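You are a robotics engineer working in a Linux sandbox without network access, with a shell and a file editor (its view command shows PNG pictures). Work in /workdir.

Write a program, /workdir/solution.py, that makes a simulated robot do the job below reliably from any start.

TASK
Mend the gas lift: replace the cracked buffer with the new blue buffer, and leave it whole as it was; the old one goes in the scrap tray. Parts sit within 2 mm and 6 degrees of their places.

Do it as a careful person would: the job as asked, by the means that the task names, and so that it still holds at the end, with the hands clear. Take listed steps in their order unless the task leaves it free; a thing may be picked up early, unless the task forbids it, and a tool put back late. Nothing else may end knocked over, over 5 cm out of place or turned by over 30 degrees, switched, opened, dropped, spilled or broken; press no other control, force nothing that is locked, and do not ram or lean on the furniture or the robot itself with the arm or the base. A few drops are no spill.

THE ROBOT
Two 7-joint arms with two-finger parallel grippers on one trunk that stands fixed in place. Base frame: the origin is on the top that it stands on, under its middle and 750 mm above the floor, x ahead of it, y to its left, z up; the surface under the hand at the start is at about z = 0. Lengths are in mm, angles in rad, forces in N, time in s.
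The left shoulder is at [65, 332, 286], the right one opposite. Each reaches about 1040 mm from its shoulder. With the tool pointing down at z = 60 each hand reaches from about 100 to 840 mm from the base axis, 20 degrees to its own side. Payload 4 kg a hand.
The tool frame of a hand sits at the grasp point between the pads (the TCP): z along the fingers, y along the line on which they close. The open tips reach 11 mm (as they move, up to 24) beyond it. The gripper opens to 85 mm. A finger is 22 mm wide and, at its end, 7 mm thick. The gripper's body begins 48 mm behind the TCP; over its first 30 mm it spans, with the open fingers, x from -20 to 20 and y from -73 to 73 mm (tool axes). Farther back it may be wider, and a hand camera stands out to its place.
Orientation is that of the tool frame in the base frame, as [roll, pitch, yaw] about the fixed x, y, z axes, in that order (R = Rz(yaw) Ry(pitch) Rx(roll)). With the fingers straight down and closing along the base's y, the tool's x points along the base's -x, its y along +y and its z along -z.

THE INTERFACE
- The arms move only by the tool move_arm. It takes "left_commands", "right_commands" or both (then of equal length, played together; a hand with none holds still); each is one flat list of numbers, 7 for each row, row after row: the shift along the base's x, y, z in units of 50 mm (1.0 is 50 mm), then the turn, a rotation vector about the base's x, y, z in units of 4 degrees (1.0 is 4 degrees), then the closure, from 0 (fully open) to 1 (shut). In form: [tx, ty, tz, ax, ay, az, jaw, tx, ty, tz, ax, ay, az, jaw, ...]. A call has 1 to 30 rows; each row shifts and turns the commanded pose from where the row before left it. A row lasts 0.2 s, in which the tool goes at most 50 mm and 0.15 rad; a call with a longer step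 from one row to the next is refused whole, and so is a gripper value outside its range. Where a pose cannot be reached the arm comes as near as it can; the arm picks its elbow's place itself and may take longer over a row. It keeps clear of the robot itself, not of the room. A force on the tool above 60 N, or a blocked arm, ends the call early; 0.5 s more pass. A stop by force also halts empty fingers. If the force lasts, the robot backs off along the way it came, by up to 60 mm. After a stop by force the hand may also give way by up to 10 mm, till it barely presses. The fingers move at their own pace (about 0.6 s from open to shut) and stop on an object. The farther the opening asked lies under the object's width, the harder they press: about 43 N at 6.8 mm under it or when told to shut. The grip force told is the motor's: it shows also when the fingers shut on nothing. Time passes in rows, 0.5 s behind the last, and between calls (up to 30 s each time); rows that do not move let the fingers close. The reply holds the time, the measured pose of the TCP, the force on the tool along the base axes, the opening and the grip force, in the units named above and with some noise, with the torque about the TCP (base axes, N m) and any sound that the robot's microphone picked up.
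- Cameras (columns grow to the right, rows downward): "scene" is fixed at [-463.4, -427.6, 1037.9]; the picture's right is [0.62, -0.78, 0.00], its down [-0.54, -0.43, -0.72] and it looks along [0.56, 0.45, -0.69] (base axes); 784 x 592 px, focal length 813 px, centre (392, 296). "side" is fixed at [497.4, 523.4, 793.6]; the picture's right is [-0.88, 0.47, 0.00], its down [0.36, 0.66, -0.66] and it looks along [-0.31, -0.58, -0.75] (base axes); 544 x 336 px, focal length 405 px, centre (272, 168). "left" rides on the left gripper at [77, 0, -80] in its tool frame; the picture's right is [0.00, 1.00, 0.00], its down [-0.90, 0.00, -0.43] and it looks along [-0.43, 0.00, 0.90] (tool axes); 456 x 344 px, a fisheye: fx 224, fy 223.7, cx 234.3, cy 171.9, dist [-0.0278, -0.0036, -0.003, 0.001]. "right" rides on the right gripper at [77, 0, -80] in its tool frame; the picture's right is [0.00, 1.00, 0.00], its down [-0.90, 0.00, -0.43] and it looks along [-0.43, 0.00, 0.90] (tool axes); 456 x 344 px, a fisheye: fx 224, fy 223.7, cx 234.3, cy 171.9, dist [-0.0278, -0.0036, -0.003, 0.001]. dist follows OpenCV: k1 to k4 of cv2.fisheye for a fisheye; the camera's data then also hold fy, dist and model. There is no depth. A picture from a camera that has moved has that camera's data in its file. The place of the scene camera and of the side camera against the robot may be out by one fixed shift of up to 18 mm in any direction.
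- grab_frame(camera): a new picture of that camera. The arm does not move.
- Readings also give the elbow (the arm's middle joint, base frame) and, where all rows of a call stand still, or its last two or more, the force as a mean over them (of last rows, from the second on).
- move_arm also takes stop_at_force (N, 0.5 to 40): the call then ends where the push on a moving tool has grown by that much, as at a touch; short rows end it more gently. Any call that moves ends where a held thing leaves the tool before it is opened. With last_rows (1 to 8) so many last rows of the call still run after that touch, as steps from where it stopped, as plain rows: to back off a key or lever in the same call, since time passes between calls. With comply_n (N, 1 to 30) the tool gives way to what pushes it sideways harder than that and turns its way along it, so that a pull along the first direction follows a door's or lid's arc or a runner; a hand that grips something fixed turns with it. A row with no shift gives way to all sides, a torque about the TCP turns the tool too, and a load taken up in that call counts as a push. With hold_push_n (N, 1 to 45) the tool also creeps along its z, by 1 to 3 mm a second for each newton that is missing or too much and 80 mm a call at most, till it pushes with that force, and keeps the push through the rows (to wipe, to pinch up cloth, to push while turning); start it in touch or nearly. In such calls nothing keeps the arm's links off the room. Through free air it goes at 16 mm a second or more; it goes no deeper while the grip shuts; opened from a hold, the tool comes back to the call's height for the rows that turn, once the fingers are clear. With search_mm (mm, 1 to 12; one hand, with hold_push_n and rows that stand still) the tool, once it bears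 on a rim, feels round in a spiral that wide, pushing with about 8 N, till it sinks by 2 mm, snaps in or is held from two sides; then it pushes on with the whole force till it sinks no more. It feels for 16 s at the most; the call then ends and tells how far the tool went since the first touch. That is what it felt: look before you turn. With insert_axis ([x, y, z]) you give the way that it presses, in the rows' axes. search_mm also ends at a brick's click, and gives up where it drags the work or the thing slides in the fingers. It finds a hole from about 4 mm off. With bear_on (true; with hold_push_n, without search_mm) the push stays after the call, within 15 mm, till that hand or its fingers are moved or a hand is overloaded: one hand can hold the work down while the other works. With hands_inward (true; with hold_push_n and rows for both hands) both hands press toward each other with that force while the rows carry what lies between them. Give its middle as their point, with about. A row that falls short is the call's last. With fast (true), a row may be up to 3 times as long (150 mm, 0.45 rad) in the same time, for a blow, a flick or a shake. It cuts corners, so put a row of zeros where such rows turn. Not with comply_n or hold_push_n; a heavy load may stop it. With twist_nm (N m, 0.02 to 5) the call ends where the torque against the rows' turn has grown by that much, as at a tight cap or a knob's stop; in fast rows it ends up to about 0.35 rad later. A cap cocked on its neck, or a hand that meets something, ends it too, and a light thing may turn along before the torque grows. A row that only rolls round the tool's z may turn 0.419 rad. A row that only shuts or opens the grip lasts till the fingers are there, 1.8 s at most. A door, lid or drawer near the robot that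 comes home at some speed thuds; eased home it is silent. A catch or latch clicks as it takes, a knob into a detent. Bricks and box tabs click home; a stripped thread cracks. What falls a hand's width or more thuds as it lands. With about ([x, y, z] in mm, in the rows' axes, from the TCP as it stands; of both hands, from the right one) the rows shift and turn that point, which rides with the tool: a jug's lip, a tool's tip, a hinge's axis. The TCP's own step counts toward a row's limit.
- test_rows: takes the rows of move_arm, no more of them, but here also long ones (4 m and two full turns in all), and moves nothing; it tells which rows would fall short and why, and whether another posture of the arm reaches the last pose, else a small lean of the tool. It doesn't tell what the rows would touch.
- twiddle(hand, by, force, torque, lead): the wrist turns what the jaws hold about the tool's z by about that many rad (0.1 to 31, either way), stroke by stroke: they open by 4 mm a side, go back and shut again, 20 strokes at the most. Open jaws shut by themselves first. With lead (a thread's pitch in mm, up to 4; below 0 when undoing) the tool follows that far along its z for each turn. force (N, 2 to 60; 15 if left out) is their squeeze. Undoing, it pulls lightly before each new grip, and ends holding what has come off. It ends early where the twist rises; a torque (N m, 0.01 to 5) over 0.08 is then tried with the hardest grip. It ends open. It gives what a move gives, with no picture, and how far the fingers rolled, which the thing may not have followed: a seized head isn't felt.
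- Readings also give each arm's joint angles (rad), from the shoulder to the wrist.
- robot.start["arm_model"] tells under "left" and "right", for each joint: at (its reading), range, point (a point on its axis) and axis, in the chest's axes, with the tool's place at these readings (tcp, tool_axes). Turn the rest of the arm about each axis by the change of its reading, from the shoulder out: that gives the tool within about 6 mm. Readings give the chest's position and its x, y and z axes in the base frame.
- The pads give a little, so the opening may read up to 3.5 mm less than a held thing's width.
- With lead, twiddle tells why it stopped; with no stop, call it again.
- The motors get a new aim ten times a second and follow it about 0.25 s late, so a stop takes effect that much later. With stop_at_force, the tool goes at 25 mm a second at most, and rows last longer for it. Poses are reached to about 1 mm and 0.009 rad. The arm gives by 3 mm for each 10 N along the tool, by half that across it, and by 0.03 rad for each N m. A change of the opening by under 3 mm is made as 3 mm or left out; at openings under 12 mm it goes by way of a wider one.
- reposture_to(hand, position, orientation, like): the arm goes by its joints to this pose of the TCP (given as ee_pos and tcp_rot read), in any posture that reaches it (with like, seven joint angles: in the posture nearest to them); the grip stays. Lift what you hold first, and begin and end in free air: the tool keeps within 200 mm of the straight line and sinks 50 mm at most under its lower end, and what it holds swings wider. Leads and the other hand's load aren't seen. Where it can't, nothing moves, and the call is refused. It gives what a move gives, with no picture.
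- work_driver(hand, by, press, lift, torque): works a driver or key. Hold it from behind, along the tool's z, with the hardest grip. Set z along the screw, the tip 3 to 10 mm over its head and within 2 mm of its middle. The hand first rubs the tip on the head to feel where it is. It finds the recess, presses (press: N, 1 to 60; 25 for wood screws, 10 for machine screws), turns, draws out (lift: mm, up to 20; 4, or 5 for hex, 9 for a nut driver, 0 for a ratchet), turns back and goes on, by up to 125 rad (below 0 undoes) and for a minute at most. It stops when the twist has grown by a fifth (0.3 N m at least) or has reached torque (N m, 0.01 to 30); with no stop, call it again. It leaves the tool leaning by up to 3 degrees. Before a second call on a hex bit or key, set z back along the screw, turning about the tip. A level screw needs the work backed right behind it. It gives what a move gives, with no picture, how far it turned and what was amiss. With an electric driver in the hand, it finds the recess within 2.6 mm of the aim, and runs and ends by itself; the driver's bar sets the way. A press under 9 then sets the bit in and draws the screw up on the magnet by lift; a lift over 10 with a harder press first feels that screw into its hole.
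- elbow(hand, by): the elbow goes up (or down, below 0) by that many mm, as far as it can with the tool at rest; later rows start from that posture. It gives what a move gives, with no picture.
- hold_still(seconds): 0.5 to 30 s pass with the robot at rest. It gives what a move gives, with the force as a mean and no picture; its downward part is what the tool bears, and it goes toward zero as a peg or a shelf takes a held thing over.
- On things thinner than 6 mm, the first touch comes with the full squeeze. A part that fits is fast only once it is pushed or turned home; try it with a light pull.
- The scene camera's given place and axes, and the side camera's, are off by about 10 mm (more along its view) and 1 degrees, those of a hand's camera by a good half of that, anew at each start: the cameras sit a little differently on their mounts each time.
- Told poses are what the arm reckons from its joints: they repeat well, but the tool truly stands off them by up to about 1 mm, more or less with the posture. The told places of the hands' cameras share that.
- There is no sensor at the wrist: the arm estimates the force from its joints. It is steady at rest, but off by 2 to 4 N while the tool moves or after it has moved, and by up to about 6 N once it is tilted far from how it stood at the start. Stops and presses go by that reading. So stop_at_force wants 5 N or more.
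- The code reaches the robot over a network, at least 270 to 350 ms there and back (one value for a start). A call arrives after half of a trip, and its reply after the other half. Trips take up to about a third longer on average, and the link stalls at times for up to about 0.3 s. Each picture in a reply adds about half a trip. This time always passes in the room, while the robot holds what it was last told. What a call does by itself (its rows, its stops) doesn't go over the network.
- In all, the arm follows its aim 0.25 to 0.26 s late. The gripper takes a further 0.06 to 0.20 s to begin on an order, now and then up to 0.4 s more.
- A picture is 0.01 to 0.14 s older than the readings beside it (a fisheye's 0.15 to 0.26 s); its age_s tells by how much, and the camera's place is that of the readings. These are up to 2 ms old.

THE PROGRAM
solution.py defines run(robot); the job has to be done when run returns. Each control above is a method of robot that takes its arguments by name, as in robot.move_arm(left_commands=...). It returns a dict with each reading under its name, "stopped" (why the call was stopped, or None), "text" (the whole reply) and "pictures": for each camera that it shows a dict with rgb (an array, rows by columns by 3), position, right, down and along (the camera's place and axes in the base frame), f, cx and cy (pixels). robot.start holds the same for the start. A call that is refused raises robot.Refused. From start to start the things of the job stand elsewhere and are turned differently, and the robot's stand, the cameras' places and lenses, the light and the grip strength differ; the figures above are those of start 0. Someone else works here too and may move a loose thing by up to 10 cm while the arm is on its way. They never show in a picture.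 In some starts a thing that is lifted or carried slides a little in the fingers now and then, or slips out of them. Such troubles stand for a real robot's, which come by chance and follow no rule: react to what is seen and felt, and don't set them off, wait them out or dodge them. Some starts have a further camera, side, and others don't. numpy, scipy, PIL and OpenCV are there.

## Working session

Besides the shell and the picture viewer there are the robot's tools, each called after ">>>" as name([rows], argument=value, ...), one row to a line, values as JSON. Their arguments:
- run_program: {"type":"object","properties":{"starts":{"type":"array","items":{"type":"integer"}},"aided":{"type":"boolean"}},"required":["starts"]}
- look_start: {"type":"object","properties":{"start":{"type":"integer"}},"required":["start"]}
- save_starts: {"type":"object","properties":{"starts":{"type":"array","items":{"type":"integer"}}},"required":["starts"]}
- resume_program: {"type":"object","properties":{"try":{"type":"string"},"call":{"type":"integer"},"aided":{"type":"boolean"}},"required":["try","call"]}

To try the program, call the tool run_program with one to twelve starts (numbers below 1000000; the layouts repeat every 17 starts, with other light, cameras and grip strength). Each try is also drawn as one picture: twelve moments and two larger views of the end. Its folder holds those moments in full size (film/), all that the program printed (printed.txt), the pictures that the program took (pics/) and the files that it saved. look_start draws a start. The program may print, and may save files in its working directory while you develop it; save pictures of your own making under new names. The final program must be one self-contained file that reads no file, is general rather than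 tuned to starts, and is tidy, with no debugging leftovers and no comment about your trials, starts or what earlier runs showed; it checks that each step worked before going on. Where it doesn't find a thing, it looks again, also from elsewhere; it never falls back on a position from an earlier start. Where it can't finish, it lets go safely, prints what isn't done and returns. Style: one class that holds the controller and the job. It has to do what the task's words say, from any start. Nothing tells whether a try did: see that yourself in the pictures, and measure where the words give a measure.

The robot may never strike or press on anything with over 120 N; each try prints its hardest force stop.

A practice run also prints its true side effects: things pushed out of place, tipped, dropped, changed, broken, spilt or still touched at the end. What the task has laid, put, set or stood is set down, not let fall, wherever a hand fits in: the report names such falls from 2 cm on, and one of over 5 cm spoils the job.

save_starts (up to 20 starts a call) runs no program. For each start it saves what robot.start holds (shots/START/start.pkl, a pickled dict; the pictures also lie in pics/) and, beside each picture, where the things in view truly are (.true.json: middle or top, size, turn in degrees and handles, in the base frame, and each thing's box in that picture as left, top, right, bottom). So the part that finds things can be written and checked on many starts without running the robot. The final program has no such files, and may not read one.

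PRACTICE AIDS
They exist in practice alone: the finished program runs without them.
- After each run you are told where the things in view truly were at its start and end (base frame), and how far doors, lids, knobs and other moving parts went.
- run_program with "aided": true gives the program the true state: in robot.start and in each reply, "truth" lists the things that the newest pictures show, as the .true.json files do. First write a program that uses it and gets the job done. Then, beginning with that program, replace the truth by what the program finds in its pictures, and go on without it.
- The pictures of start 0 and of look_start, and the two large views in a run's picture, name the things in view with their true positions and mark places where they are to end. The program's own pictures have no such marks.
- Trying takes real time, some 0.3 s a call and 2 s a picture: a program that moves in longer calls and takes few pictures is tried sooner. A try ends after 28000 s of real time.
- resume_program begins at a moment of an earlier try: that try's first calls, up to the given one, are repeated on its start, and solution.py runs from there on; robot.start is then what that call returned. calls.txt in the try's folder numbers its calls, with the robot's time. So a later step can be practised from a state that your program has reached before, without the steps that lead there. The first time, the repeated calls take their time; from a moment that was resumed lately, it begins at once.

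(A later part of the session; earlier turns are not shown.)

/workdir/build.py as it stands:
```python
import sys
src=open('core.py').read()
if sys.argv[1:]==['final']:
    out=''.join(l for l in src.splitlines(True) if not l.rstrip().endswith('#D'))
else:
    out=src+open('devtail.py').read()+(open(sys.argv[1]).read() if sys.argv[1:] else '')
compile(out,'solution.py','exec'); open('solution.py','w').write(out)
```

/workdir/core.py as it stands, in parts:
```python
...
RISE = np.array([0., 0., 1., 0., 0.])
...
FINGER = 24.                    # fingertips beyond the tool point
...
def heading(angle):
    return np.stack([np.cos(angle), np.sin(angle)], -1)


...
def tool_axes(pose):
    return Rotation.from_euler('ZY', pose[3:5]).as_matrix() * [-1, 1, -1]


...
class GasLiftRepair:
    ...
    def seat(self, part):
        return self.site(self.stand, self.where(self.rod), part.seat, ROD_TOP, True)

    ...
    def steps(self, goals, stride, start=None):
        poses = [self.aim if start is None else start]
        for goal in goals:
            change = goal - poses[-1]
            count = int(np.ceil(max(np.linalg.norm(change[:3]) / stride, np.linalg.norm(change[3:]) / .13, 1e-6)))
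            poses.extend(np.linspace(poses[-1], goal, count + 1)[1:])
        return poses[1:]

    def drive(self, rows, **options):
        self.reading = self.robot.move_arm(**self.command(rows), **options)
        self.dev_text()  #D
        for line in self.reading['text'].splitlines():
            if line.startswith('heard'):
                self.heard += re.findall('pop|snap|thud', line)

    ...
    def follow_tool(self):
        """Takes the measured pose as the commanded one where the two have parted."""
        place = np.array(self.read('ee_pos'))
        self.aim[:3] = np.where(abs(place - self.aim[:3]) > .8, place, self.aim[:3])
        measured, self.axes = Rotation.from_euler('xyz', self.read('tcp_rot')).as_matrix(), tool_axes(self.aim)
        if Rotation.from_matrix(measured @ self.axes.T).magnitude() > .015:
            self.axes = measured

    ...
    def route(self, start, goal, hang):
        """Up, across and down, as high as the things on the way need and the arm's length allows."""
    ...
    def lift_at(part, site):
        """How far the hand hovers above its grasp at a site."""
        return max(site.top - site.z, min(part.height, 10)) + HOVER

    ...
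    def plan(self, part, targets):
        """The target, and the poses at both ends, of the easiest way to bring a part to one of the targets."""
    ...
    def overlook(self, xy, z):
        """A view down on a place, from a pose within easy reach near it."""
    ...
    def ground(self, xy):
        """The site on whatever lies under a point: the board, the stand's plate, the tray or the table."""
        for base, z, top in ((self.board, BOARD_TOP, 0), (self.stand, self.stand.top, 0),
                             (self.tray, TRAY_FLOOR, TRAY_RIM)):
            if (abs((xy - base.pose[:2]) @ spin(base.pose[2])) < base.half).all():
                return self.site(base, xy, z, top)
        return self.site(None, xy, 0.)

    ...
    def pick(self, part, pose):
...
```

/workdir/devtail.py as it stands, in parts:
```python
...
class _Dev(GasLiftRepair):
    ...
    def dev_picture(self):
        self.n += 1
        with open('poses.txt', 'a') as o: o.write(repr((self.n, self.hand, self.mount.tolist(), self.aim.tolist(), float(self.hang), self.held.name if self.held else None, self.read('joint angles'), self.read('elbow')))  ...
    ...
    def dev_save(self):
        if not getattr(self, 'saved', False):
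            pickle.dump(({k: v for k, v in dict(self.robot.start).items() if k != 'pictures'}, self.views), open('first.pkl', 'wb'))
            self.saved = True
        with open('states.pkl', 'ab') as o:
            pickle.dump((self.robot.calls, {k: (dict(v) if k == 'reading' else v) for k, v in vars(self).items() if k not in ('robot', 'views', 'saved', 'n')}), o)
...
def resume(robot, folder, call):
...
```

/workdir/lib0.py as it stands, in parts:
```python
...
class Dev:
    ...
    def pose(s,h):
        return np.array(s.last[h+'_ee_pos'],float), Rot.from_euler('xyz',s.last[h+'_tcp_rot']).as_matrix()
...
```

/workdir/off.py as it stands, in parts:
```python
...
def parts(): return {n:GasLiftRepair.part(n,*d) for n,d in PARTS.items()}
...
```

>>> run_program(starts=[0,1,3,24,12,15], aided=true)

```text
start 0: the program crashed; ended at 75 s after 45 calls; force stops 0; side effects: none; picture: runs/030_start0/film.png
truly, at the start (base frame, mm): gas lift stand middle [309.0, 57.0, 105.0], turned -92.0 degrees; blue buffer middle [189.0, -187.0, 18.0], turned 158.0 degrees; outer tube middle [309.0, 57.0, 130.0], turned -92.0 degrees; thrust washer middle [309.0, 57.0, 197.0], turned -92.0 degrees; retaining cap middle [309.0, 57.0, 206.0], turned -92.0 degrees; scrap top [188.0, 229.0, 4.0], turned -104.0 degrees; gas lift leaflet middle [530.0, -26.0, 133.0], turned -100.0 degrees; peg board middle [253.0, -142.0, 13.0], turned -89.0 degrees
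truly, at the end (base frame, mm): gas lift stand middle [309.0, 57.0, 105.0], turned -92.0 degrees; blue buffer middle [189.0, -187.0, 18.0], turned 158.0 degrees; outer tube middle [309.0, 57.0, 130.0], turned -92.0 degrees; thrust washer middle [309.0, 57.0, 197.0], turned -92.0 degrees; retaining cap middle [382.0, -238.0, 10.0], turned -83.0 degrees; scrap top [188.0, 229.0, 4.0], turned -104.0 degrees; peg board middle [253.0, -142.0, 13.0], turned -89.0 degrees; gas lift leaflet middle [530.0, -26.0, 133.0], turned -100.0 degrees; orange work t-shirt middle [133.0, 642.0, 44.0], its own corners (two of the hem, then the upper outer ends) [[141.0, 548.0, 3.0], [115.0, 652.0, 2.0], [261.0, 561.0, 12.0], [73.0, 573.0, 1.0]], the middle of its top edge [165.0, 752.0, 5.0], 12% lying open; stool cover middle [171.0, -532.0, 22.0], its own corners [[64.0, -498.0, 1.0], [159.0, -609.0, 7.0], [186.0, -558.0, 60.0], [263.0, -398.0, 1.0]], 25% lying open
Traceback (most recent call last):
  File "solution.py", line 1135, in run
    act()
    ~~~^^
  File "solution.py", line 1003, in <lambda>
    return part, lambda: self.carry(part, targets(part))
                         ~~~~~~~~~~^^^^^^^^^^^^^^^^^^^^^
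  File "solution.py", line 960, in carry
    self.put(part, target, end)
    ~~~~~~~~^^^^^^^^^^^^^^^^^^^
  File "solution.py", line 910, in put
    self.travel(pose + self.lift_at(part, site) * RISE)
    ~~~~~~~~~~~^^^^^^^^^^^^^^^^^^^^^^^^^^^^^^^^^^^^^^^^
  File "solution.py", line 474, in travel
    self.move(*self.route(self.aim, goal, self.hang))
    ~~~~~~~~~^^^^^^^^^^^^^^^^^^^^^^^^^^^^^^^^^^^^^^^^
  File "solution.py", line 417, in move
    if self.play(self.steps(way, stride) + [goals[-1]] * 3):
       ~~~~~~~~~^^^^^^^^^^^^^^^^^^^^^^^^^^^^^^^^^^^^^^^^^^^
  File "solution.py", line 396, in play
    self.check_grip()
    ~~~~~~~~~~~~~~~^^
  File "solution.py", line 412, in check_grip
    raise RuntimeError(f'the {part.name} slipped out of the fingers')
RuntimeError: the cap slipped out of the fingers

start 1: the program ran to its end; ended at 232 s after 126 calls; force stops 0; side effects: none; picture: runs/030_start1/film.png
truly, at the start (base frame, mm): gas lift stand middle [327.0, -82.0, 105.0], turned -76.0 degrees; blue buffer middle [294.0, -322.0, 18.0], turned -61.0 degrees; outer tube middle [327.0, -82.0, 130.0], turned -76.0 degrees; thrust washer middle [327.0, -82.0, 197.0], turned -76.0 degrees; retaining cap middle [327.0, -82.0, 206.0], turned -76.0 degrees; scrap top [229.0, 87.0, 4.0], turned -78.0 degrees
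truly, at the end (base frame, mm): gas lift stand middle [327.0, -82.0, 105.0], turned -76.0 degrees; blue buffer middle [294.0, -322.0, 18.0], turned -61.0 degrees; thrust washer middle [326.0, -82.0, 181.0], turned -78.0 degrees; ball bearing middle [327.0, -82.0, 185.0], turned -76.0 degrees; thrust washer middle [333.0, -228.0, 19.0], turned -75.0 degrees; outer tube middle [165.0, -103.0, 66.0], turned -76.0 degrees; thrust washer middle [331.0, -289.0, 19.0], turned -77.0 degrees; retaining cap middle [303.0, -258.0, 16.0], turned -76.0 degrees; cracked buffer middle [326.0, -81.0, 171.0], turned -78.0 degrees; scrap top [229.0, 87.0, 4.0], turned -78.0 degrees; peg board middle [271.0, -286.0, 13.0], turned -91.0 degrees; gas lift leaflet middle [583.0, -39.0, 133.0], turned -79.0 degrees; scrap tray middle [229.0, 87.0, 15.0], turned -78.0 degrees
off [-2.63 -3.01] tube seen [-2.51 -2.39] []
washer 23.0 [-2.16 -2.54] (np.float32(0.49354288), np.float32(0.9929199)) [('thrust washer', [300.0, -260.0, 24.0], 0), ('thrust washer', [331.0, -289.0, 19.0], 0), ('retaining cap', [302.0, -257.0, 16.0], 0)]
[('thrust washer', [333.0, -228.0, 19.0], 0), ('thrust washer', [331.0, -289.0, 19.0], 0), ('retaining cap', [303.0, -258.0, 16.0], 0)]

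start 3: the program ran to its end; ended at 230 s after 126 calls; force stops 0; side effects: none; picture: runs/030_start3/film.png
truly, at the start (base frame, mm): gas lift stand middle [244.0, -93.0, 105.0], turned -74.0 degrees; blue buffer middle [225.0, -359.0, 18.0], turned 62.0 degrees; outer tube middle [244.0, -93.0, 130.0], turned -74.0 degrees; thrust washer middle [244.0, -93.0, 197.0], turned -74.0 degrees; retaining cap middle [244.0, -93.0, 206.0], turned -74.0 degrees; scrap top [256.0, 92.0, 4.0], turned -94.0 degrees; scrap tray middle [256.0, 92.0, 15.0], turned -94.0 degrees
truly, at the end (base frame, mm): gas lift stand middle [244.0, -93.0, 105.0], turned -74.0 degrees; blue buffer middle [225.0, -359.0, 18.0], turned 62.0 degrees; thrust washer middle [244.0, -93.0, 181.0], turned -73.0 degrees; ball bearing middle [244.0, -93.0, 185.0], turned -72.0 degrees; thrust washer middle [355.0, -290.0, 19.0], turned -76.0 degrees; outer tube middle [403.0, 27.0, 66.0], turned -74.0 degrees; thrust washer middle [291.0, -291.0, 19.0], turned -74.0 degrees; retaining cap middle [237.0, -221.0, 16.0], turned -75.0 degrees; cracked buffer middle [244.0, -93.0, 171.0], turned -73.0 degrees; scrap top [256.0, 92.0, 4.0], turned -94.0 degrees; peg board middle [295.0, -290.0, 13.0], turned -90.0 degrees; gas lift leaflet middle [588.0, -176.0, 133.0], turned -97.0 degrees; scrap tray middle [256.0, 92.0, 15.0], turned -94.0 degrees; stool cover middle [221.0, -682.0, 22.0], its own corners [[114.0, -648.0, 1.0], [209.0, -758.0, 7.0], [237.0, -708.0, 60.0], [313.0, -547.0, 1.0]], 25% lying open
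off [ 0.39 -2.97] tube seen [ 0.39 -2.97] ['thud']
washer 23.0 [ 0.39 -3.52] (np.float32(0.4456747), np.float32(0.9865994)) [('thrust washer', [236.0, -224.0, 24.0], 0), ('thrust washer', [291.0, -291.0, 19.0], 0), ('retaining cap', [237.0, -220.0, 16.0], 0)]
[('thrust washer', [355.0, -290.0, 19.0], 0), ('thrust washer', [291.0, -291.0, 19.0], 0), ('retaining cap', [237.0, -221.0, 16.0], 0)]

start 24: the program ran to its end; ended at 244 s after 127 calls; force stops 0; side effects: none; picture: runs/030_start24/film.png
truly, at the start (base frame, mm): gas lift stand middle [294.0, -257.0, 105.0], turned -61.0 degrees; blue buffer middle [441.0, -388.0, 18.0], turned -149.0 degrees; outer tube middle [294.0, -257.0, 130.0], turned -61.0 degrees; thrust washer middle [294.0, -257.0, 197.0], turned -61.0 degrees; retaining cap middle [294.0, -257.0, 206.0], turned -61.0 degrees; scrap top [208.0, -98.0, 4.0], turned -66.0 degrees; gas lift leaflet middle [552.0, -42.0, 133.0], turned -54.0 degrees; peg board middle [475.0, -364.0, 13.0], turned -44.0 degrees
truly, at the end (base frame, mm): gas lift stand middle [294.0, -257.0, 105.0], turned -61.0 degrees; blue buffer middle [441.0, -388.0, 18.0], turned -149.0 degrees; thrust washer middle [294.0, -257.0, 181.0], turned -61.0 degrees; ball bearing middle [294.0, -257.0, 185.0], turned -61.0 degrees; thrust washer middle [515.0, -411.0, 19.0], turned -61.0 degrees; outer tube middle [294.0, -458.0, 66.0], turned -61.0 degrees; thrust washer middle [518.0, -321.0, 19.0], turned -61.0 degrees; retaining cap middle [476.0, -462.0, 16.0], turned -61.0 degrees; cracked buffer middle [294.0, -257.0, 171.0], turned -61.0 degrees; scrap top [208.0, -98.0, 4.0], turned -66.0 degrees; peg board middle [475.0, -364.0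, 13.0], turned -44.0 degrees; stool cover middle [709.0, -680.0, 22.0], its own corners [[610.0, -731.0, 1.0], [755.0, -742.0, 7.0], [739.0, -687.0, 60.0], [679.0, -519.0, 1.0]], 25% lying open; gas lift leaflet middle [552.0, -42.0, 133.0], turned -54.0 degrees; scrap tray middle [208.0, -98.0, 15.0], turned -66.0 degrees
off [-2.08  2.16] tube seen [-4.7   2.83] ['thud']
washer 23.0 [-4.7   0.98] (np.float32(0.5610612), np.float32(1.0)) [('thrust washer', [473.0, -462.0, 24.0], 0), ('thrust washer', [518.0, -321.0, 19.0], 0), ('retaining cap', [476.0, -462.0, 16.0], 0)]
[('thrust washer', [515.0, -411.0, 19.0], 0), ('thrust washer', [518.0, -321.0, 19.0], 0), ('retaining cap', [476.0, -462.0, 16.0], 0)]

start 12: the program ran to its end; ended at 226 s after 126 calls; force stops 0; side effects: none; picture: runs/030_start12/film.png
truly, at the start (base frame, mm): gas lift stand middle [297.0, -301.0, 105.0], turned -40.0 degrees; blue buffer middle [493.0, -527.0, 18.0], turned 5.0 degrees; outer tube middle [297.0, -301.0, 130.0], turned -40.0 degrees; thrust washer middle [297.0, -301.0, 197.0], turned -40.0 degrees; retaining cap middle [297.0, -301.0, 206.0], turned -40.0 degrees; scrap top [160.0, -211.0, 4.0], turned -47.0 degrees; gas lift leaflet middle [649.0, -149.0, 133.0], turned -43.0 degrees
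truly, at the end (base frame, mm): gas lift stand middle [297.0, -301.0, 105.0], turned -40.0 degrees; blue buffer middle [493.0, -528.0, 18.0], turned 5.0 degrees; thrust washer middle [297.0, -301.0, 181.0], turned -40.0 degrees; ball bearing middle [297.0, -301.0, 185.0], turned -40.0 degrees; thrust washer middle [406.0, -412.0, 19.0], turned -40.0 degrees; outer tube middle [376.0, -622.0, 66.0], turned -40.0 degrees; thrust washer middle [492.0, -391.0, 19.0], turned -40.0 degrees; retaining cap middle [363.0, -458.0, 16.0], turned -41.0 degrees; cracked buffer middle [297.0, -301.0, 171.0], turned -41.0 degrees; scrap top [160.0, -211.0, 4.0], turned -47.0 degrees; peg board middle [460.0, -439.0, 13.0], turned -33.0 degrees; scrap tray middle [160.0, -211.0, 15.0], turned -47.0 degrees; gas lift leaflet middle [649.0, -149.0, 133.0], turned -43.0 degrees
off [-0.  0.] tube seen [ 0.55 -1.1 ] ['thud']
washer 23.0 [-0.2  -1.15] (np.float32(0.49899226), np.float32(1.0)) [('thrust washer', [362.0, -460.0, 24.0], 0), ('thrust washer', [492.0, -391.0, 19.0], 0), ('retaining cap', [363.0, -458.0, 16.0], 0)]
[('thrust washer', [406.0, -412.0, 19.0], 0), ('thrust washer', [492.0, -391.0, 19.0], 0), ('retaining cap', [363.0, -458.0, 16.0], 0)]

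start 15: the program ran to its end; ended at 242 s after 128 calls; force stops 0; side effects: none; picture: runs/030_start15/film.png
truly, at the start (base frame, mm): gas lift stand middle [342.0, 82.0, 105.0], turned -89.0 degrees; blue buffer middle [308.0, -148.0, 18.0], turned 26.0 degrees; outer tube middle [342.0, 82.0, 130.0], turned -89.0 degrees; thrust washer middle [342.0, 82.0, 197.0], turned -89.0 degrees; retaining cap middle [342.0, 82.0, 206.0], turned -89.0 degrees; scrap top [221.0, 242.0, 4.0], turned -75.0 degrees; gas lift leaflet middle [537.0, 138.0, 133.0], turned -93.0 degrees
truly, at the end (base frame, mm): gas lift stand middle [342.0, 82.0, 105.0], turned -89.0 degrees; blue buffer middle [308.0, -149.0, 18.0], turned 26.0 degrees; thrust washer middle [342.0, 82.0, 181.0], turned -89.0 degrees; ball bearing middle [342.0, 83.0, 185.0], turned -89.0 degrees; thrust washer middle [290.0, -202.0, 19.0], turned -90.0 degrees; outer tube middle [183.0, 83.0, 66.0], turned -89.0 degrees; thrust washer middle [356.0, -141.0, 19.0], turned -89.0 degrees; retaining cap middle [241.0, -79.0, 16.0], turned -90.0 degrees; cracked buffer middle [342.0, 82.0, 171.0], turned -89.0 degrees; scrap top [221.0, 242.0, 4.0], turned -75.0 degrees; peg board middle [295.0, -141.0, 13.0], turned -90.0 degrees; stool cover middle [221.0, -532.0, 22.0], its own corners [[114.0, -498.0, 1.0], [209.0, -609.0, 7.0], [236.0, -558.0, 60.0], [313.0, -398.0, 1.0]], 25% lying open; gas lift leaflet middle [537.0, 138.0, 133.0], turned -93.0 degrees; orange work t-shirt middle [183.0, 642.0, 44.0], its own corners (two of the hem, then the upper outer ends) [[191.0, 548.0, 3.0], [165.0, 652.0, 2.0], [311.0, 561.0, 12.0], [123.0, 573.0, 1.0]], the middle of its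 top edge [215.0, 752.0, 5.0], 12% lying open
off [3.86 1.06] tube seen [5.16 0.5 ] ['thud']
washer 23.0 [5.16 0.7 ] (np.float32(0.39626294), np.float32(0.99924046)) [('thrust washer', [245.0, -78.0, 24.0], 0), ('thrust washer', [357.0, -140.0, 19.0], 0), ('retaining cap', [241.0, -79.0, 16.0], 0)]
[('thrust washer', [290.0, -202.0, 19.0], 0), ('thrust washer', [356.0, -141.0, 19.0], 0), ('retaining cap', [241.0, -79.0, 16.0], 0)]
```

```bash
cd /workdir; grep "STEP cracked" runs/029_start{23,25,29}/log.txt; cat > p6.py <<'E'
import json
def drop(j,part,frac):
    target,start,end=j.plan(part,[j.seat(part) if part is not j.old_buffer else j.ground(j.tray.pose[:2])]); j.pick(part,start)
    way=j.steps(j.route(j.aim,end+j.lift_at(part,target)*RISE,j.hang),35)
    far=[np.linalg.norm(p[:2]-way[0][:2]) for p in way]; k=next(i for i,d in enumerate(far) if d>=frac*far[-1])
    rows=j.rows(way[:k+3])
    for r in rows[max(k-2,0):]: r[6]=1-(2*part.radius+12)/85
    j.held=None; j.hang=FINGER; j.opening=2*part.radius+12
    j.drive(rows); j.aim=way[:k+3][-1].copy(); j.axes=tool_axes(j.aim); j.follow_tool(); j.robot.hold_still(seconds=3)
    part.leads=[]
def run(robot):
    x=robot.start.get('truth'); 
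    key={'right':0}
    for folder,call in (('029_start23',152),('029_start25',153),('029_start29',151)):
        try:
            j=resume(robot,folder,call)
        except EOFError: continue
        if np.linalg.norm(robot.start['pictures'][j.hand]['position']-j.aim[:3])<125 and abs(robot.start['pictures'][j.hand]['position'][2]-j.aim[2]-80)<10: break
    print(folder); rng=np.random.default_rng(call)
    for part in (j.old_buffer,j.new_buffer,j.cap,j.parts[4],j.parts[5],j.parts[1],j.tube):
        drop(j,part,rng.uniform(.15,.75))
    T={}
    def snap():
        r=j.robot.grab_frame(camera=j.hand); j.dev_picture()
        for t in r.get('truth',[]):
            if any(n in t['name'] for n in ('washer','cap','buffer','tube','bearing')): T[t['name'],tuple(np.round(np.array(t['centre'])/8))]=t
    j.opening=85
    for xy in (j.stand.pose[:2],j.board.pose[:2],j.tray.pose[:2],*(j.stand.pose[:2]+170*heading(np.arange(6)*np.pi/3))):
        try: j.overlook(xy,260); snap()
        except RuntimeError: pass
    for t in T.values(): print({k:v for k,v in t.items() if k not in('box',)})
    json.dump(list(T.values()),open('truth.json','w'))
    j.dev_save(); print('state',j.robot.calls)
E
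python3 build.py p6.py
```

```text
runs/029_start23/log.txt:277 c142 p27 STEP cracked buffer
runs/029_start25/log.txt:281 c143 p27 STEP cracked buffer
runs/029_start29/log.txt:271 c141 p27 STEP cracked buffer
```

```bash
cd /workdir && ls && wc -l core.py && sed -n 1,380p core.py
```

```text
build.py
cam0.py
core.py
core_v1.py
core_v2.py
devtail.py
e1.py
e10.py
e11.py
e12.py
e2.py
e3.py
e4.py
e5.py
e6.py
e7.py
e8.py
e9.py
job.py
lib0.py
mont.py
off.py
p1.py
p2.py
p3.py
p4.py
p5.py
p6.py
pbase.py
pics
runs
shots
solution.py
start0
t1.py
t2.py
t3.py
t4.py
t5.py
t6.py
t7.py
t8.py
v
vis.py
1076 core.py
"""Mend a gas lift: strip it, swap its cracked buffer for the blue one and build it up again.

One arm does the job. A pose is (x, y, z, yaw, lean): fingers down, turned about the vertical and
leaning about the line on which they close. Lengths are in mm, angles in rad, forces in N.
"""
import re
from types import SimpleNamespace

import cv2
import numpy as np
from scipy.optimize import least_squares
from scipy.spatial.transform import Rotation

UP = np.array([0., 0., 1.])
RISE = np.array([0., 0., 1., 0., 0.])

FULL_OPENING = 85.
FINGER = 24.                    # fingertips beyond the tool point
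UPPER_ARM, FOREARM = 421., 314.
WRIST = 309.5                   # wrist behind the tool point
REACH = 258., 718.              # easy range of the distance from shoulder to wrist
GIVE = .55                      # by which the arm yields to a steady push, per newton
HAND = np.array([               # spheres round the hand, in the tool frame: x, y, z, radius
    [77, 0, -80, 42], [0, 45, -55, 32], [0, -45, -55, 32], [0, 0, -110, 55], [0, 0, -175, 85]], float)

ROD_TOP = 209.
BOARD_TOP = 9.
PEG_SEAT, PEG_TOP = 18., 25.
TRAY_FLOOR, TRAY_RIM = 4., 30.
HOVER = 28.                     # gap under a part, or under the fingertips, when looking
CRUISE = 260., 355.             # range of heights for crossing the table
FLAT_LEAN = .15                 # upright fingers ride over a washer that lies flat; their corners pinch it
PATIENCE = 8                    # mishaps with one part before giving up

# From the top down: colour, radius, bore radius, height, seat on the rod, tool point above the underside,
# greatest lean of the tool.
PARTS = {
    'cap': ('red', 10., 0., 14., 199., 26.5, .45),
    'top washer': ('steel', 13., 5., 2., 196., 20.5, .15),
    'tube': ('black', 25., 0., 127., 65., 127., .3),
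    'upper washer': ('steel', 13., 5., 2., 188., 20.3, .15),
    'bearing': ('brass', 11., 5., 6., 182., 25.5, .15),
    'lower washer': ('steel', 13., 5., 2., 180., 19.5, .15),
    'cracked buffer': ('brown', 11., 4.5, 18., 162., 28., .45),
    'new buffer': ('blue', 11., 4.5, 18., 162., 28., .45),
}

TABLE_TOP = 117, 137, 120       # its red, green and blue in white light

# Ranges of hue, saturation and value.
COLOURS = {
    'yellow': ((35, 58), (.47, 1), (.3, 1)),
    'wood': ((28, 58), (.17, .47), (.45, 1)),
    'green': ((80, 170), (.08, .5), (.25, 1)),
    'red': ((-15, 13), (.33, 1), (.18, 1)),
    'blue': ((200, 240), (.42, 1), (.2, 1)),
    'brown': ((10, 48), (.22, .7), (.12, .6)),
    'brass': ((15, 60), (.15, 1), (.25, 1)),
    'steel': ((-60, 300), (0, .15), (.27, .9)),
    'black': ((-60, 300), (0, .5), (0, .33)),
}


def heading(angle):
    return np.stack([np.cos(angle), np.sin(angle)], -1)


def spin(angle):
    return np.array([[np.cos(angle), -np.sin(angle)], [np.sin(angle), np.cos(angle)]])


def at_height(xy, z):
    xy = np.asarray(xy, float)
    return np.concatenate([xy, np.broadcast_to(z, xy.shape[:-1])[..., None]], -1)


def grid(centre, span, step):
    steps = np.arange(-span, span + step / 2, step)
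    return np.asarray(centre, float)[:2] + np.stack(np.meshgrid(steps, steps, indexing='ij'), -1)


def tool_axes(pose):
    return Rotation.from_euler('ZY', pose[3:5]).as_matrix() * [-1, 1, -1]


def colour_cast(picture):
    """A camera's gains for red, green and blue, judged by the green table top."""
    rgb = np.float32(picture['rgb'])
    hue, saturation, value = cv2.split(cv2.cvtColor(rgb / 255, cv2.COLOR_RGB2HSV))
    gains = np.median(rgb[(hue > 70) & (hue < 190) & (saturation > .07) & (value > .25)], 0) / TABLE_TOP
    return np.float32(gains / gains.mean())


def as_view(picture, cast):
    return SimpleNamespace(
        rgb=np.float32(picture['rgb']) / cast, eye=np.array(picture['position'], float),
        axes=np.array([picture[axis] for axis in ('right', 'down', 'along')], float).T,
        focal=np.array([picture['f'], picture.get('fy', picture['f'])]),
        middle=np.array([picture['cx'], picture['cy']]),
        dist=picture['dist'] if picture.get('model') == 'fisheye' else None)


def remounted(view, mount):
    """The view with its camera shifted and turned in its own axes."""
    return SimpleNamespace(**{**vars(view), 'eye': view.eye + view.axes @ mount[:3],
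                              'axes': view.axes @ Rotation.from_rotvec(mount[3:6]).as_matrix()})


def project(view, points):
    local = (points - view.eye) @ view.axes
    radius = np.hypot(local[..., 0], local[..., 1]) + 1e-9
    angle = np.minimum(np.arctan2(radius, local[..., 2]), 1.4)
    spread = np.tan(angle) if view.dist is None else angle * np.polyval([*view.dist[::-1], 1], angle ** 2)
    return view.middle + view.focal * local[..., :2] * (spread / radius)[..., None]


def in_line(view, point, z):
    """Where the line of sight through a point meets a height."""
    return (view.eye + (point - view.eye) * (z - view.eye[2]) / (point[2] - view.eye[2]))[:2]


def sample(image, pixels, how=cv2.INTER_CUBIC):
    pixels = pixels.astype(np.float32)
    return cv2.remap(image, pixels[..., 0], pixels[..., 1], how)


def coloured(view, colour):
    smooth = cv2.GaussianBlur(view.rgb / 255, (0, 0), .7)
    hsv = cv2.cvtColor(smooth, cv2.COLOR_RGB2HSV)
    hsv[..., 0] = (hsv[..., 0] + 60) % 360 - 60
    low, high = np.array(COLOURS[colour]).T
    return ((hsv >= low) & (hsv <= high)).all(-1).astype(np.float32)


def tinted(view, weights):
    return cv2.GaussianBlur(view.rgb @ np.float32(weights), (0, 0), .6)


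def colour_map(views, colour, points):
    """For each point, the share of the views that see it in this colour."""
    votes = seen = 0
    for view in views:
        pixels = project(view, points)
        votes = votes + sample(coloured(view, colour), pixels, cv2.INTER_LINEAR)
        seen = seen + sample(np.float32(view.rgb.max(-1) > 45), pixels, cv2.INTER_LINEAR)
    return np.float32(votes / np.maximum(seen, 1))


def find_square(views, thing):
    """Rough (x, y, turn) of a flat square of one colour anywhere on the table, and a score up to 1."""
    cells = grid((350, 0), 760, 4)
    shares = colour_map(views, thing.colour, at_height(cells, thing.top))
    best = -1, None
    for turn in np.radians(np.arange(0, 90, 5)):
        beyond = abs(grid((0, 0), 180, 4) @ spin(turn)).max(-1) - thing.half.mean()
        inside, around = beyond < -4, (beyond > 6) & (beyond < 26)
        kernel = np.float32(inside / inside.sum() - around / around.sum())
        scores = cv2.filter2D(shares, -1, kernel, borderType=cv2.BORDER_CONSTANT)
        if scores.max() > best[0]:
            best = scores.max(), np.r_[cells.reshape(-1, 2)[scores.argmax()], turn]
    return best[1], best[0]


def traced(view, points, outward):
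    """Pixels of points on level rims, and the rims' outward normals in the picture."""
    pixels, ahead = project(view, np.array([points, points + .1 * np.cross(UP, outward)]))
    normals = (ahead - pixels)[..., ::-1] * [-1, 1]
    return pixels, normals / np.linalg.norm(normals, axis=-1, keepdims=True)


def silhouette(view, rim, outward, bottom, top):
    facing = ((view.eye[:2] - rim) * outward).sum(1) > 0
    return traced(view, at_height(rim, np.where(facing, bottom, top)), at_height(outward, 0))


def slab_outline(view, pose, half, top):
    sides = np.repeat(heading(np.arange(4) * np.pi / 2), 24, 0)
    along = np.tile(np.linspace(-.92, .92, 24), 4)[:, None] * sides @ spin(np.pi / 2)
    turn = spin(pose[2]).T
    return silhouette(view, pose[:2] + (sides + along) * half @ turn, sides @ turn, 0, top)


def round_outline(view, xy, radius, bottom, top):
    outward = heading(np.linspace(0, 2 * np.pi, 60, endpoint=False))
    return silhouette(view, xy + radius * outward, outward, bottom, top)


def find_edges(field, pixels, normals, reach):
    """Where the field falls most steeply along each normal, whether clearly so, and whether in view."""
    steps = np.arange(-reach - 1, reach + 1.01, .25)
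    profile = sample(field, pixels[:, None] + steps[:, None] * normals[:, None])
    fall = profile[:, :-8] - profile[:, 8:]
    strength = fall.max(1)
    near_peak = abs(np.arange(fall.shape[1]) - fall.argmax(1)[:, None]) <= 6
    weight = np.maximum(fall - .6 * strength[:, None], 0) * near_peak
    offset = weight @ steps[4:-4] / (weight.sum(1) + 1e-9)
    half = np.array(field.shape[::-1]) / 2
    in_view = (abs(pixels - half) < half - 5).all(1) & (np.linalg.norm(pixels - half, axis=1) < .92 * half[0])
    clear = strength > max(12, .4 * np.percentile(strength, 80))
    return pixels + offset[:, None] * normals, clear & in_view, in_view


def fit_outlines(fields, outlines, guess, spread, reaches):
    """Parameters that lay outlines(parameters) on the fields' edges, and the share of points that fit."""
    guess, spread = np.array(guess, float), np.array(spread, float)
    step = np.zeros(len(guess))
    for reach in reaches:
        lines = outlines(guess + step * spread)
        found = [find_edges(field, *line, reach) for field, line in zip(fields, lines)]
        targets, clear, in_view = (np.concatenate(column) for column in zip(*found))
        normals = np.concatenate([line[1] for line in lines])

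        def misses(trial):
            pixels = np.concatenate([line[0] for line in outlines(guess + trial * spread)])
            return np.r_[((pixels - targets) * normals).sum(1)[clear], .3 * trial]

        result = least_squares(misses, step, loss='cauchy', f_scale=max(.4, reach / 8), max_nfev=12)
        step = result.x
    fitting = (abs(result.fun[:clear.sum()]) < 1).sum()
    return guess + step * spread, fitting / max(in_view.sum(), len(in_view) / 2)


def rim_scores(view, centres, rims):
    """How well edges in the picture follow level circles (radius, height, all round?) about each centre."""
    image = cv2.GaussianBlur(view.rgb, (0, 0), .5)
    middle = centres.mean(0)
    points, outward = [], []
    for radius, height, all_round in rims:
        ways = at_height(heading(np.linspace(0, 2 * np.pi, 48 if radius > 6 else 24, endpoint=False)), 0)
        ways = ways[all_round | (ways @ (view.eye - middle) > radius)]
        points.append(radius * ways + height * UP)
        outward.append(ways)
    points = np.concatenate(points)
    normals = traced(view, middle + points, np.concatenate(outward))[1]
    pixels = project(view, centres[:, None] + points)
    across, along = (np.linalg.norm(sample(image, pixels + way) - sample(image, pixels - way), axis=-1)
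                     for way in (.7 * normals, .7 * normals[:, ::-1] * [-1, 1]))
    return ((across - along) / (across + along + 20)).mean(1)


def match_rims(view, xy, z, rims, span):
    """The best place within span of xy for a round thing whose underside is at z, and its score."""
    for reach, step in ((span, .75), (.8, .2)):
        centres = at_height(grid(xy, reach, step).reshape(-1, 2), z)
        scores = rim_scores(view, centres, rims)
        xy = centres[scores.argmax(), :2]
    return xy, scores.max()


def find_circles(view, radius, z):
    """The dozen likeliest places in a view for a level circle at this height."""
    cells = grid(view.eye, 360, 1.5)
    plan = sample(view.rgb, project(view, at_height(cells, z)))
    slope = np.gradient(plan, axis=0) + 1j * np.gradient(plan, axis=1)
    edges = (slope ** 2).sum(-1) / ((abs(slope) ** 2).sum(-1) + 60)
    offsets = grid((0, 0), 30, 1.5) @ [1, 1j]
    ring = np.exp(-((abs(offsets) - radius) / 1.3) ** 2 + 2j * np.angle(offsets))
    scores = cv2.filter2D(edges.real, -1, ring.real) + cv2.filter2D(edges.imag, -1, ring.imag)
    peaks = scores == cv2.dilate(scores, np.ones((13, 13)))
    return cells[peaks][np.argsort(-scores[peaks])[:12]]


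class GasLiftRepair:
    """Drives one arm and its camera through the repair. A step that can't be done raises RuntimeError."""

    def __init__(self, robot):
        self.robot = robot
        self.reading = robot.start
        self.heard = []

        self.hand = self.shoulder = self.other_shoulder = self.untwisted = self.work_yaw = None
        self.aim = self.axes = None             # the commanded pose and its tool axes
        self.opening = FULL_OPENING
        self.held = None
        self.hang = FINGER                      # how far under the tool point the held part ends
        self.ahead = 0.                         # how far ahead of the tool point it was gripped

        self.tool_in_camera = None
        self.mount = np.zeros(6)
        self.casts = {name: colour_cast(robot.start['pictures'][name]) for name in ('left', 'right', 'scene')}
        self.jaw_middles = [0.]
        self.views = []

        self.stand = self.slab('stand', 'yellow', (1, 0, -1), (70, 70), 10.)
        self.board = self.slab('peg board', 'wood', (1, -.7, -.3), (97.5, 97.5), BOARD_TOP)
        self.tray = self.slab('scrap tray', 'red', (1, -1, 0), (55, 55), 20.)
        self.rod = None
        self.pegs, self.pins = [], []           # pegs take washers; pins are only in the way
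        self.parts = [self.part(name, *details) for name, details in PARTS.items()]
        self.cap, _, self.tube, self.greasy_washer, _, _, self.old_buffer, self.new_buffer = self.parts
        self.covering = self.parts[:-2]

    @staticmethod
    def slab(name, colour, tint, half, top):
        return SimpleNamespace(name=name, colour=colour, tint=tint, half=np.array(half, float), top=top, pose=None)

    @staticmethod
    def part(name, colour, radius, bore, height, seat, hang, lean):
        underside, top = (2., 4.) if name == 'bearing' else (0., height)
        rims = [(radius, top, True)]
        if name != 'tube':
            rims.append((radius, underside, False))
        if bore:
            rims.append((bore, top, True))
        ways = heading(np.linspace(0, 2 * np.pi, 24, endpoint=False))
        face = at_height(np.linspace(.6 * radius * ways, .85 * radius * ways, 3), top)
        return SimpleNamespace(name=name, colour=colour, radius=radius, height=height, seat=seat, hang=hang,
                               lean=lean, rims=rims, face=face, site=None, leads=[], trim=0., mishaps=0)

    @staticmethod
    def site(base, xy, z, top=0., pinned=False):
        """A place for a part's underside, on base or on the table, with a top to clear; a pin's, if pinned."""
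        spot = np.array(xy, float) if base is None else (xy - base.pose[:2]) @ spin(base.pose[2])
        return SimpleNamespace(base=base, spot=spot, z=z, top=top, pinned=pinned)

    @staticmethod
    def where(site):
        return site.spot if site.base is None else site.base.pose[:2] + spin(site.base.pose[2]) @ site.spot

    def seat(self, part):
        return self.site(self.stand, self.where(self.rod), part.seat, ROD_TOP, True)

    def is_seat(self, site):
        return site is not None and site.pinned and site.base is self.stand

    @staticmethod
    def is_flat(part, site):
        return part.height < 3 and site.z < 12

    # The arm

    def read(self, name):
        return self.reading[f'{self.hand}_{name}']

    def use_arm(self, hand):
        self.hand = hand
        start = self.robot.start
        self.axes = Rotation.from_euler('xyz', self.read('tcp_rot')).as_matrix()
        self.aim = np.r_[self.read('ee_pos'), np.arctan2(-self.axes[0, 1], self.axes[1, 1]), 0.]
        self.shoulder = self.shoulder_of(hand)
        self.other_shoulder = self.shoulder_of('left' if hand == 'right' else 'right')
        away = self.aim[:2] - self.shoulder[:2]
        twist = np.sign(start['arm_model'][hand]['axis'][6][2]) * self.read('joint angles')[6]
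        turned = self.aim[3] - np.arctan2(away[1], away[0]) - twist
        self.untwisted = np.pi + 2 * np.pi * np.round((turned - np.pi) / (2 * np.pi))
        view = as_view(start['pictures'][hand], self.casts[hand])
        self.tool_in_camera = (start[f'{hand}_ee_pos'] - view.eye) @ view.axes

    def shoulder_of(self, hand):
        start = self.robot.start
        point = np.array(start['arm_model'][hand]['point'])
        return start['chest position'] + np.r_[point[0, :2], point[1, 2]] @ np.array(start['chest axes'])

    def rows(self, poses):
        rows, before, axes = [], self.aim, self.axes
        for pose in poses:
            turn = Rotation.from_matrix(tool_axes(pose) @ axes.T).as_rotvec()
            rows.append([*(pose - before)[:3] / 50, *np.degrees(turn) / 4, 1 - self.opening / FULL_OPENING])
            before, axes = pose, tool_axes(pose)
        return rows

    def command(self, rows):
        return {f'{self.hand}_commands': [float(value) for row in rows for value in row]}

    def reachable(self, poses):
        text = self.robot.test_rows(**self.command(self.rows(poses)))['text']
        if 'fall short' in text: self.dev('REFUSED', np.array(poses[-1]), len(poses), text[:420].replace('\n', ' / '))  #D
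        return 'fall short' not in text

    def steps(self, goals, stride, start=None):
        poses = [self.aim if start is None else start]
        for goal in goals:
            change = goal - poses[-1]
            count = int(np.ceil(max(np.linalg.norm(change[:3]) / stride, np.linalg.norm(change[3:]) / .13, 1e-6)))
            poses.extend(np.linspace(poses[-1], goal, count + 1)[1:])
        return poses[1:]

    def drive(self, rows, **options):
        self.reading = self.robot.move_arm(**self.command(rows), **options)
        self.dev_text()  #D
```

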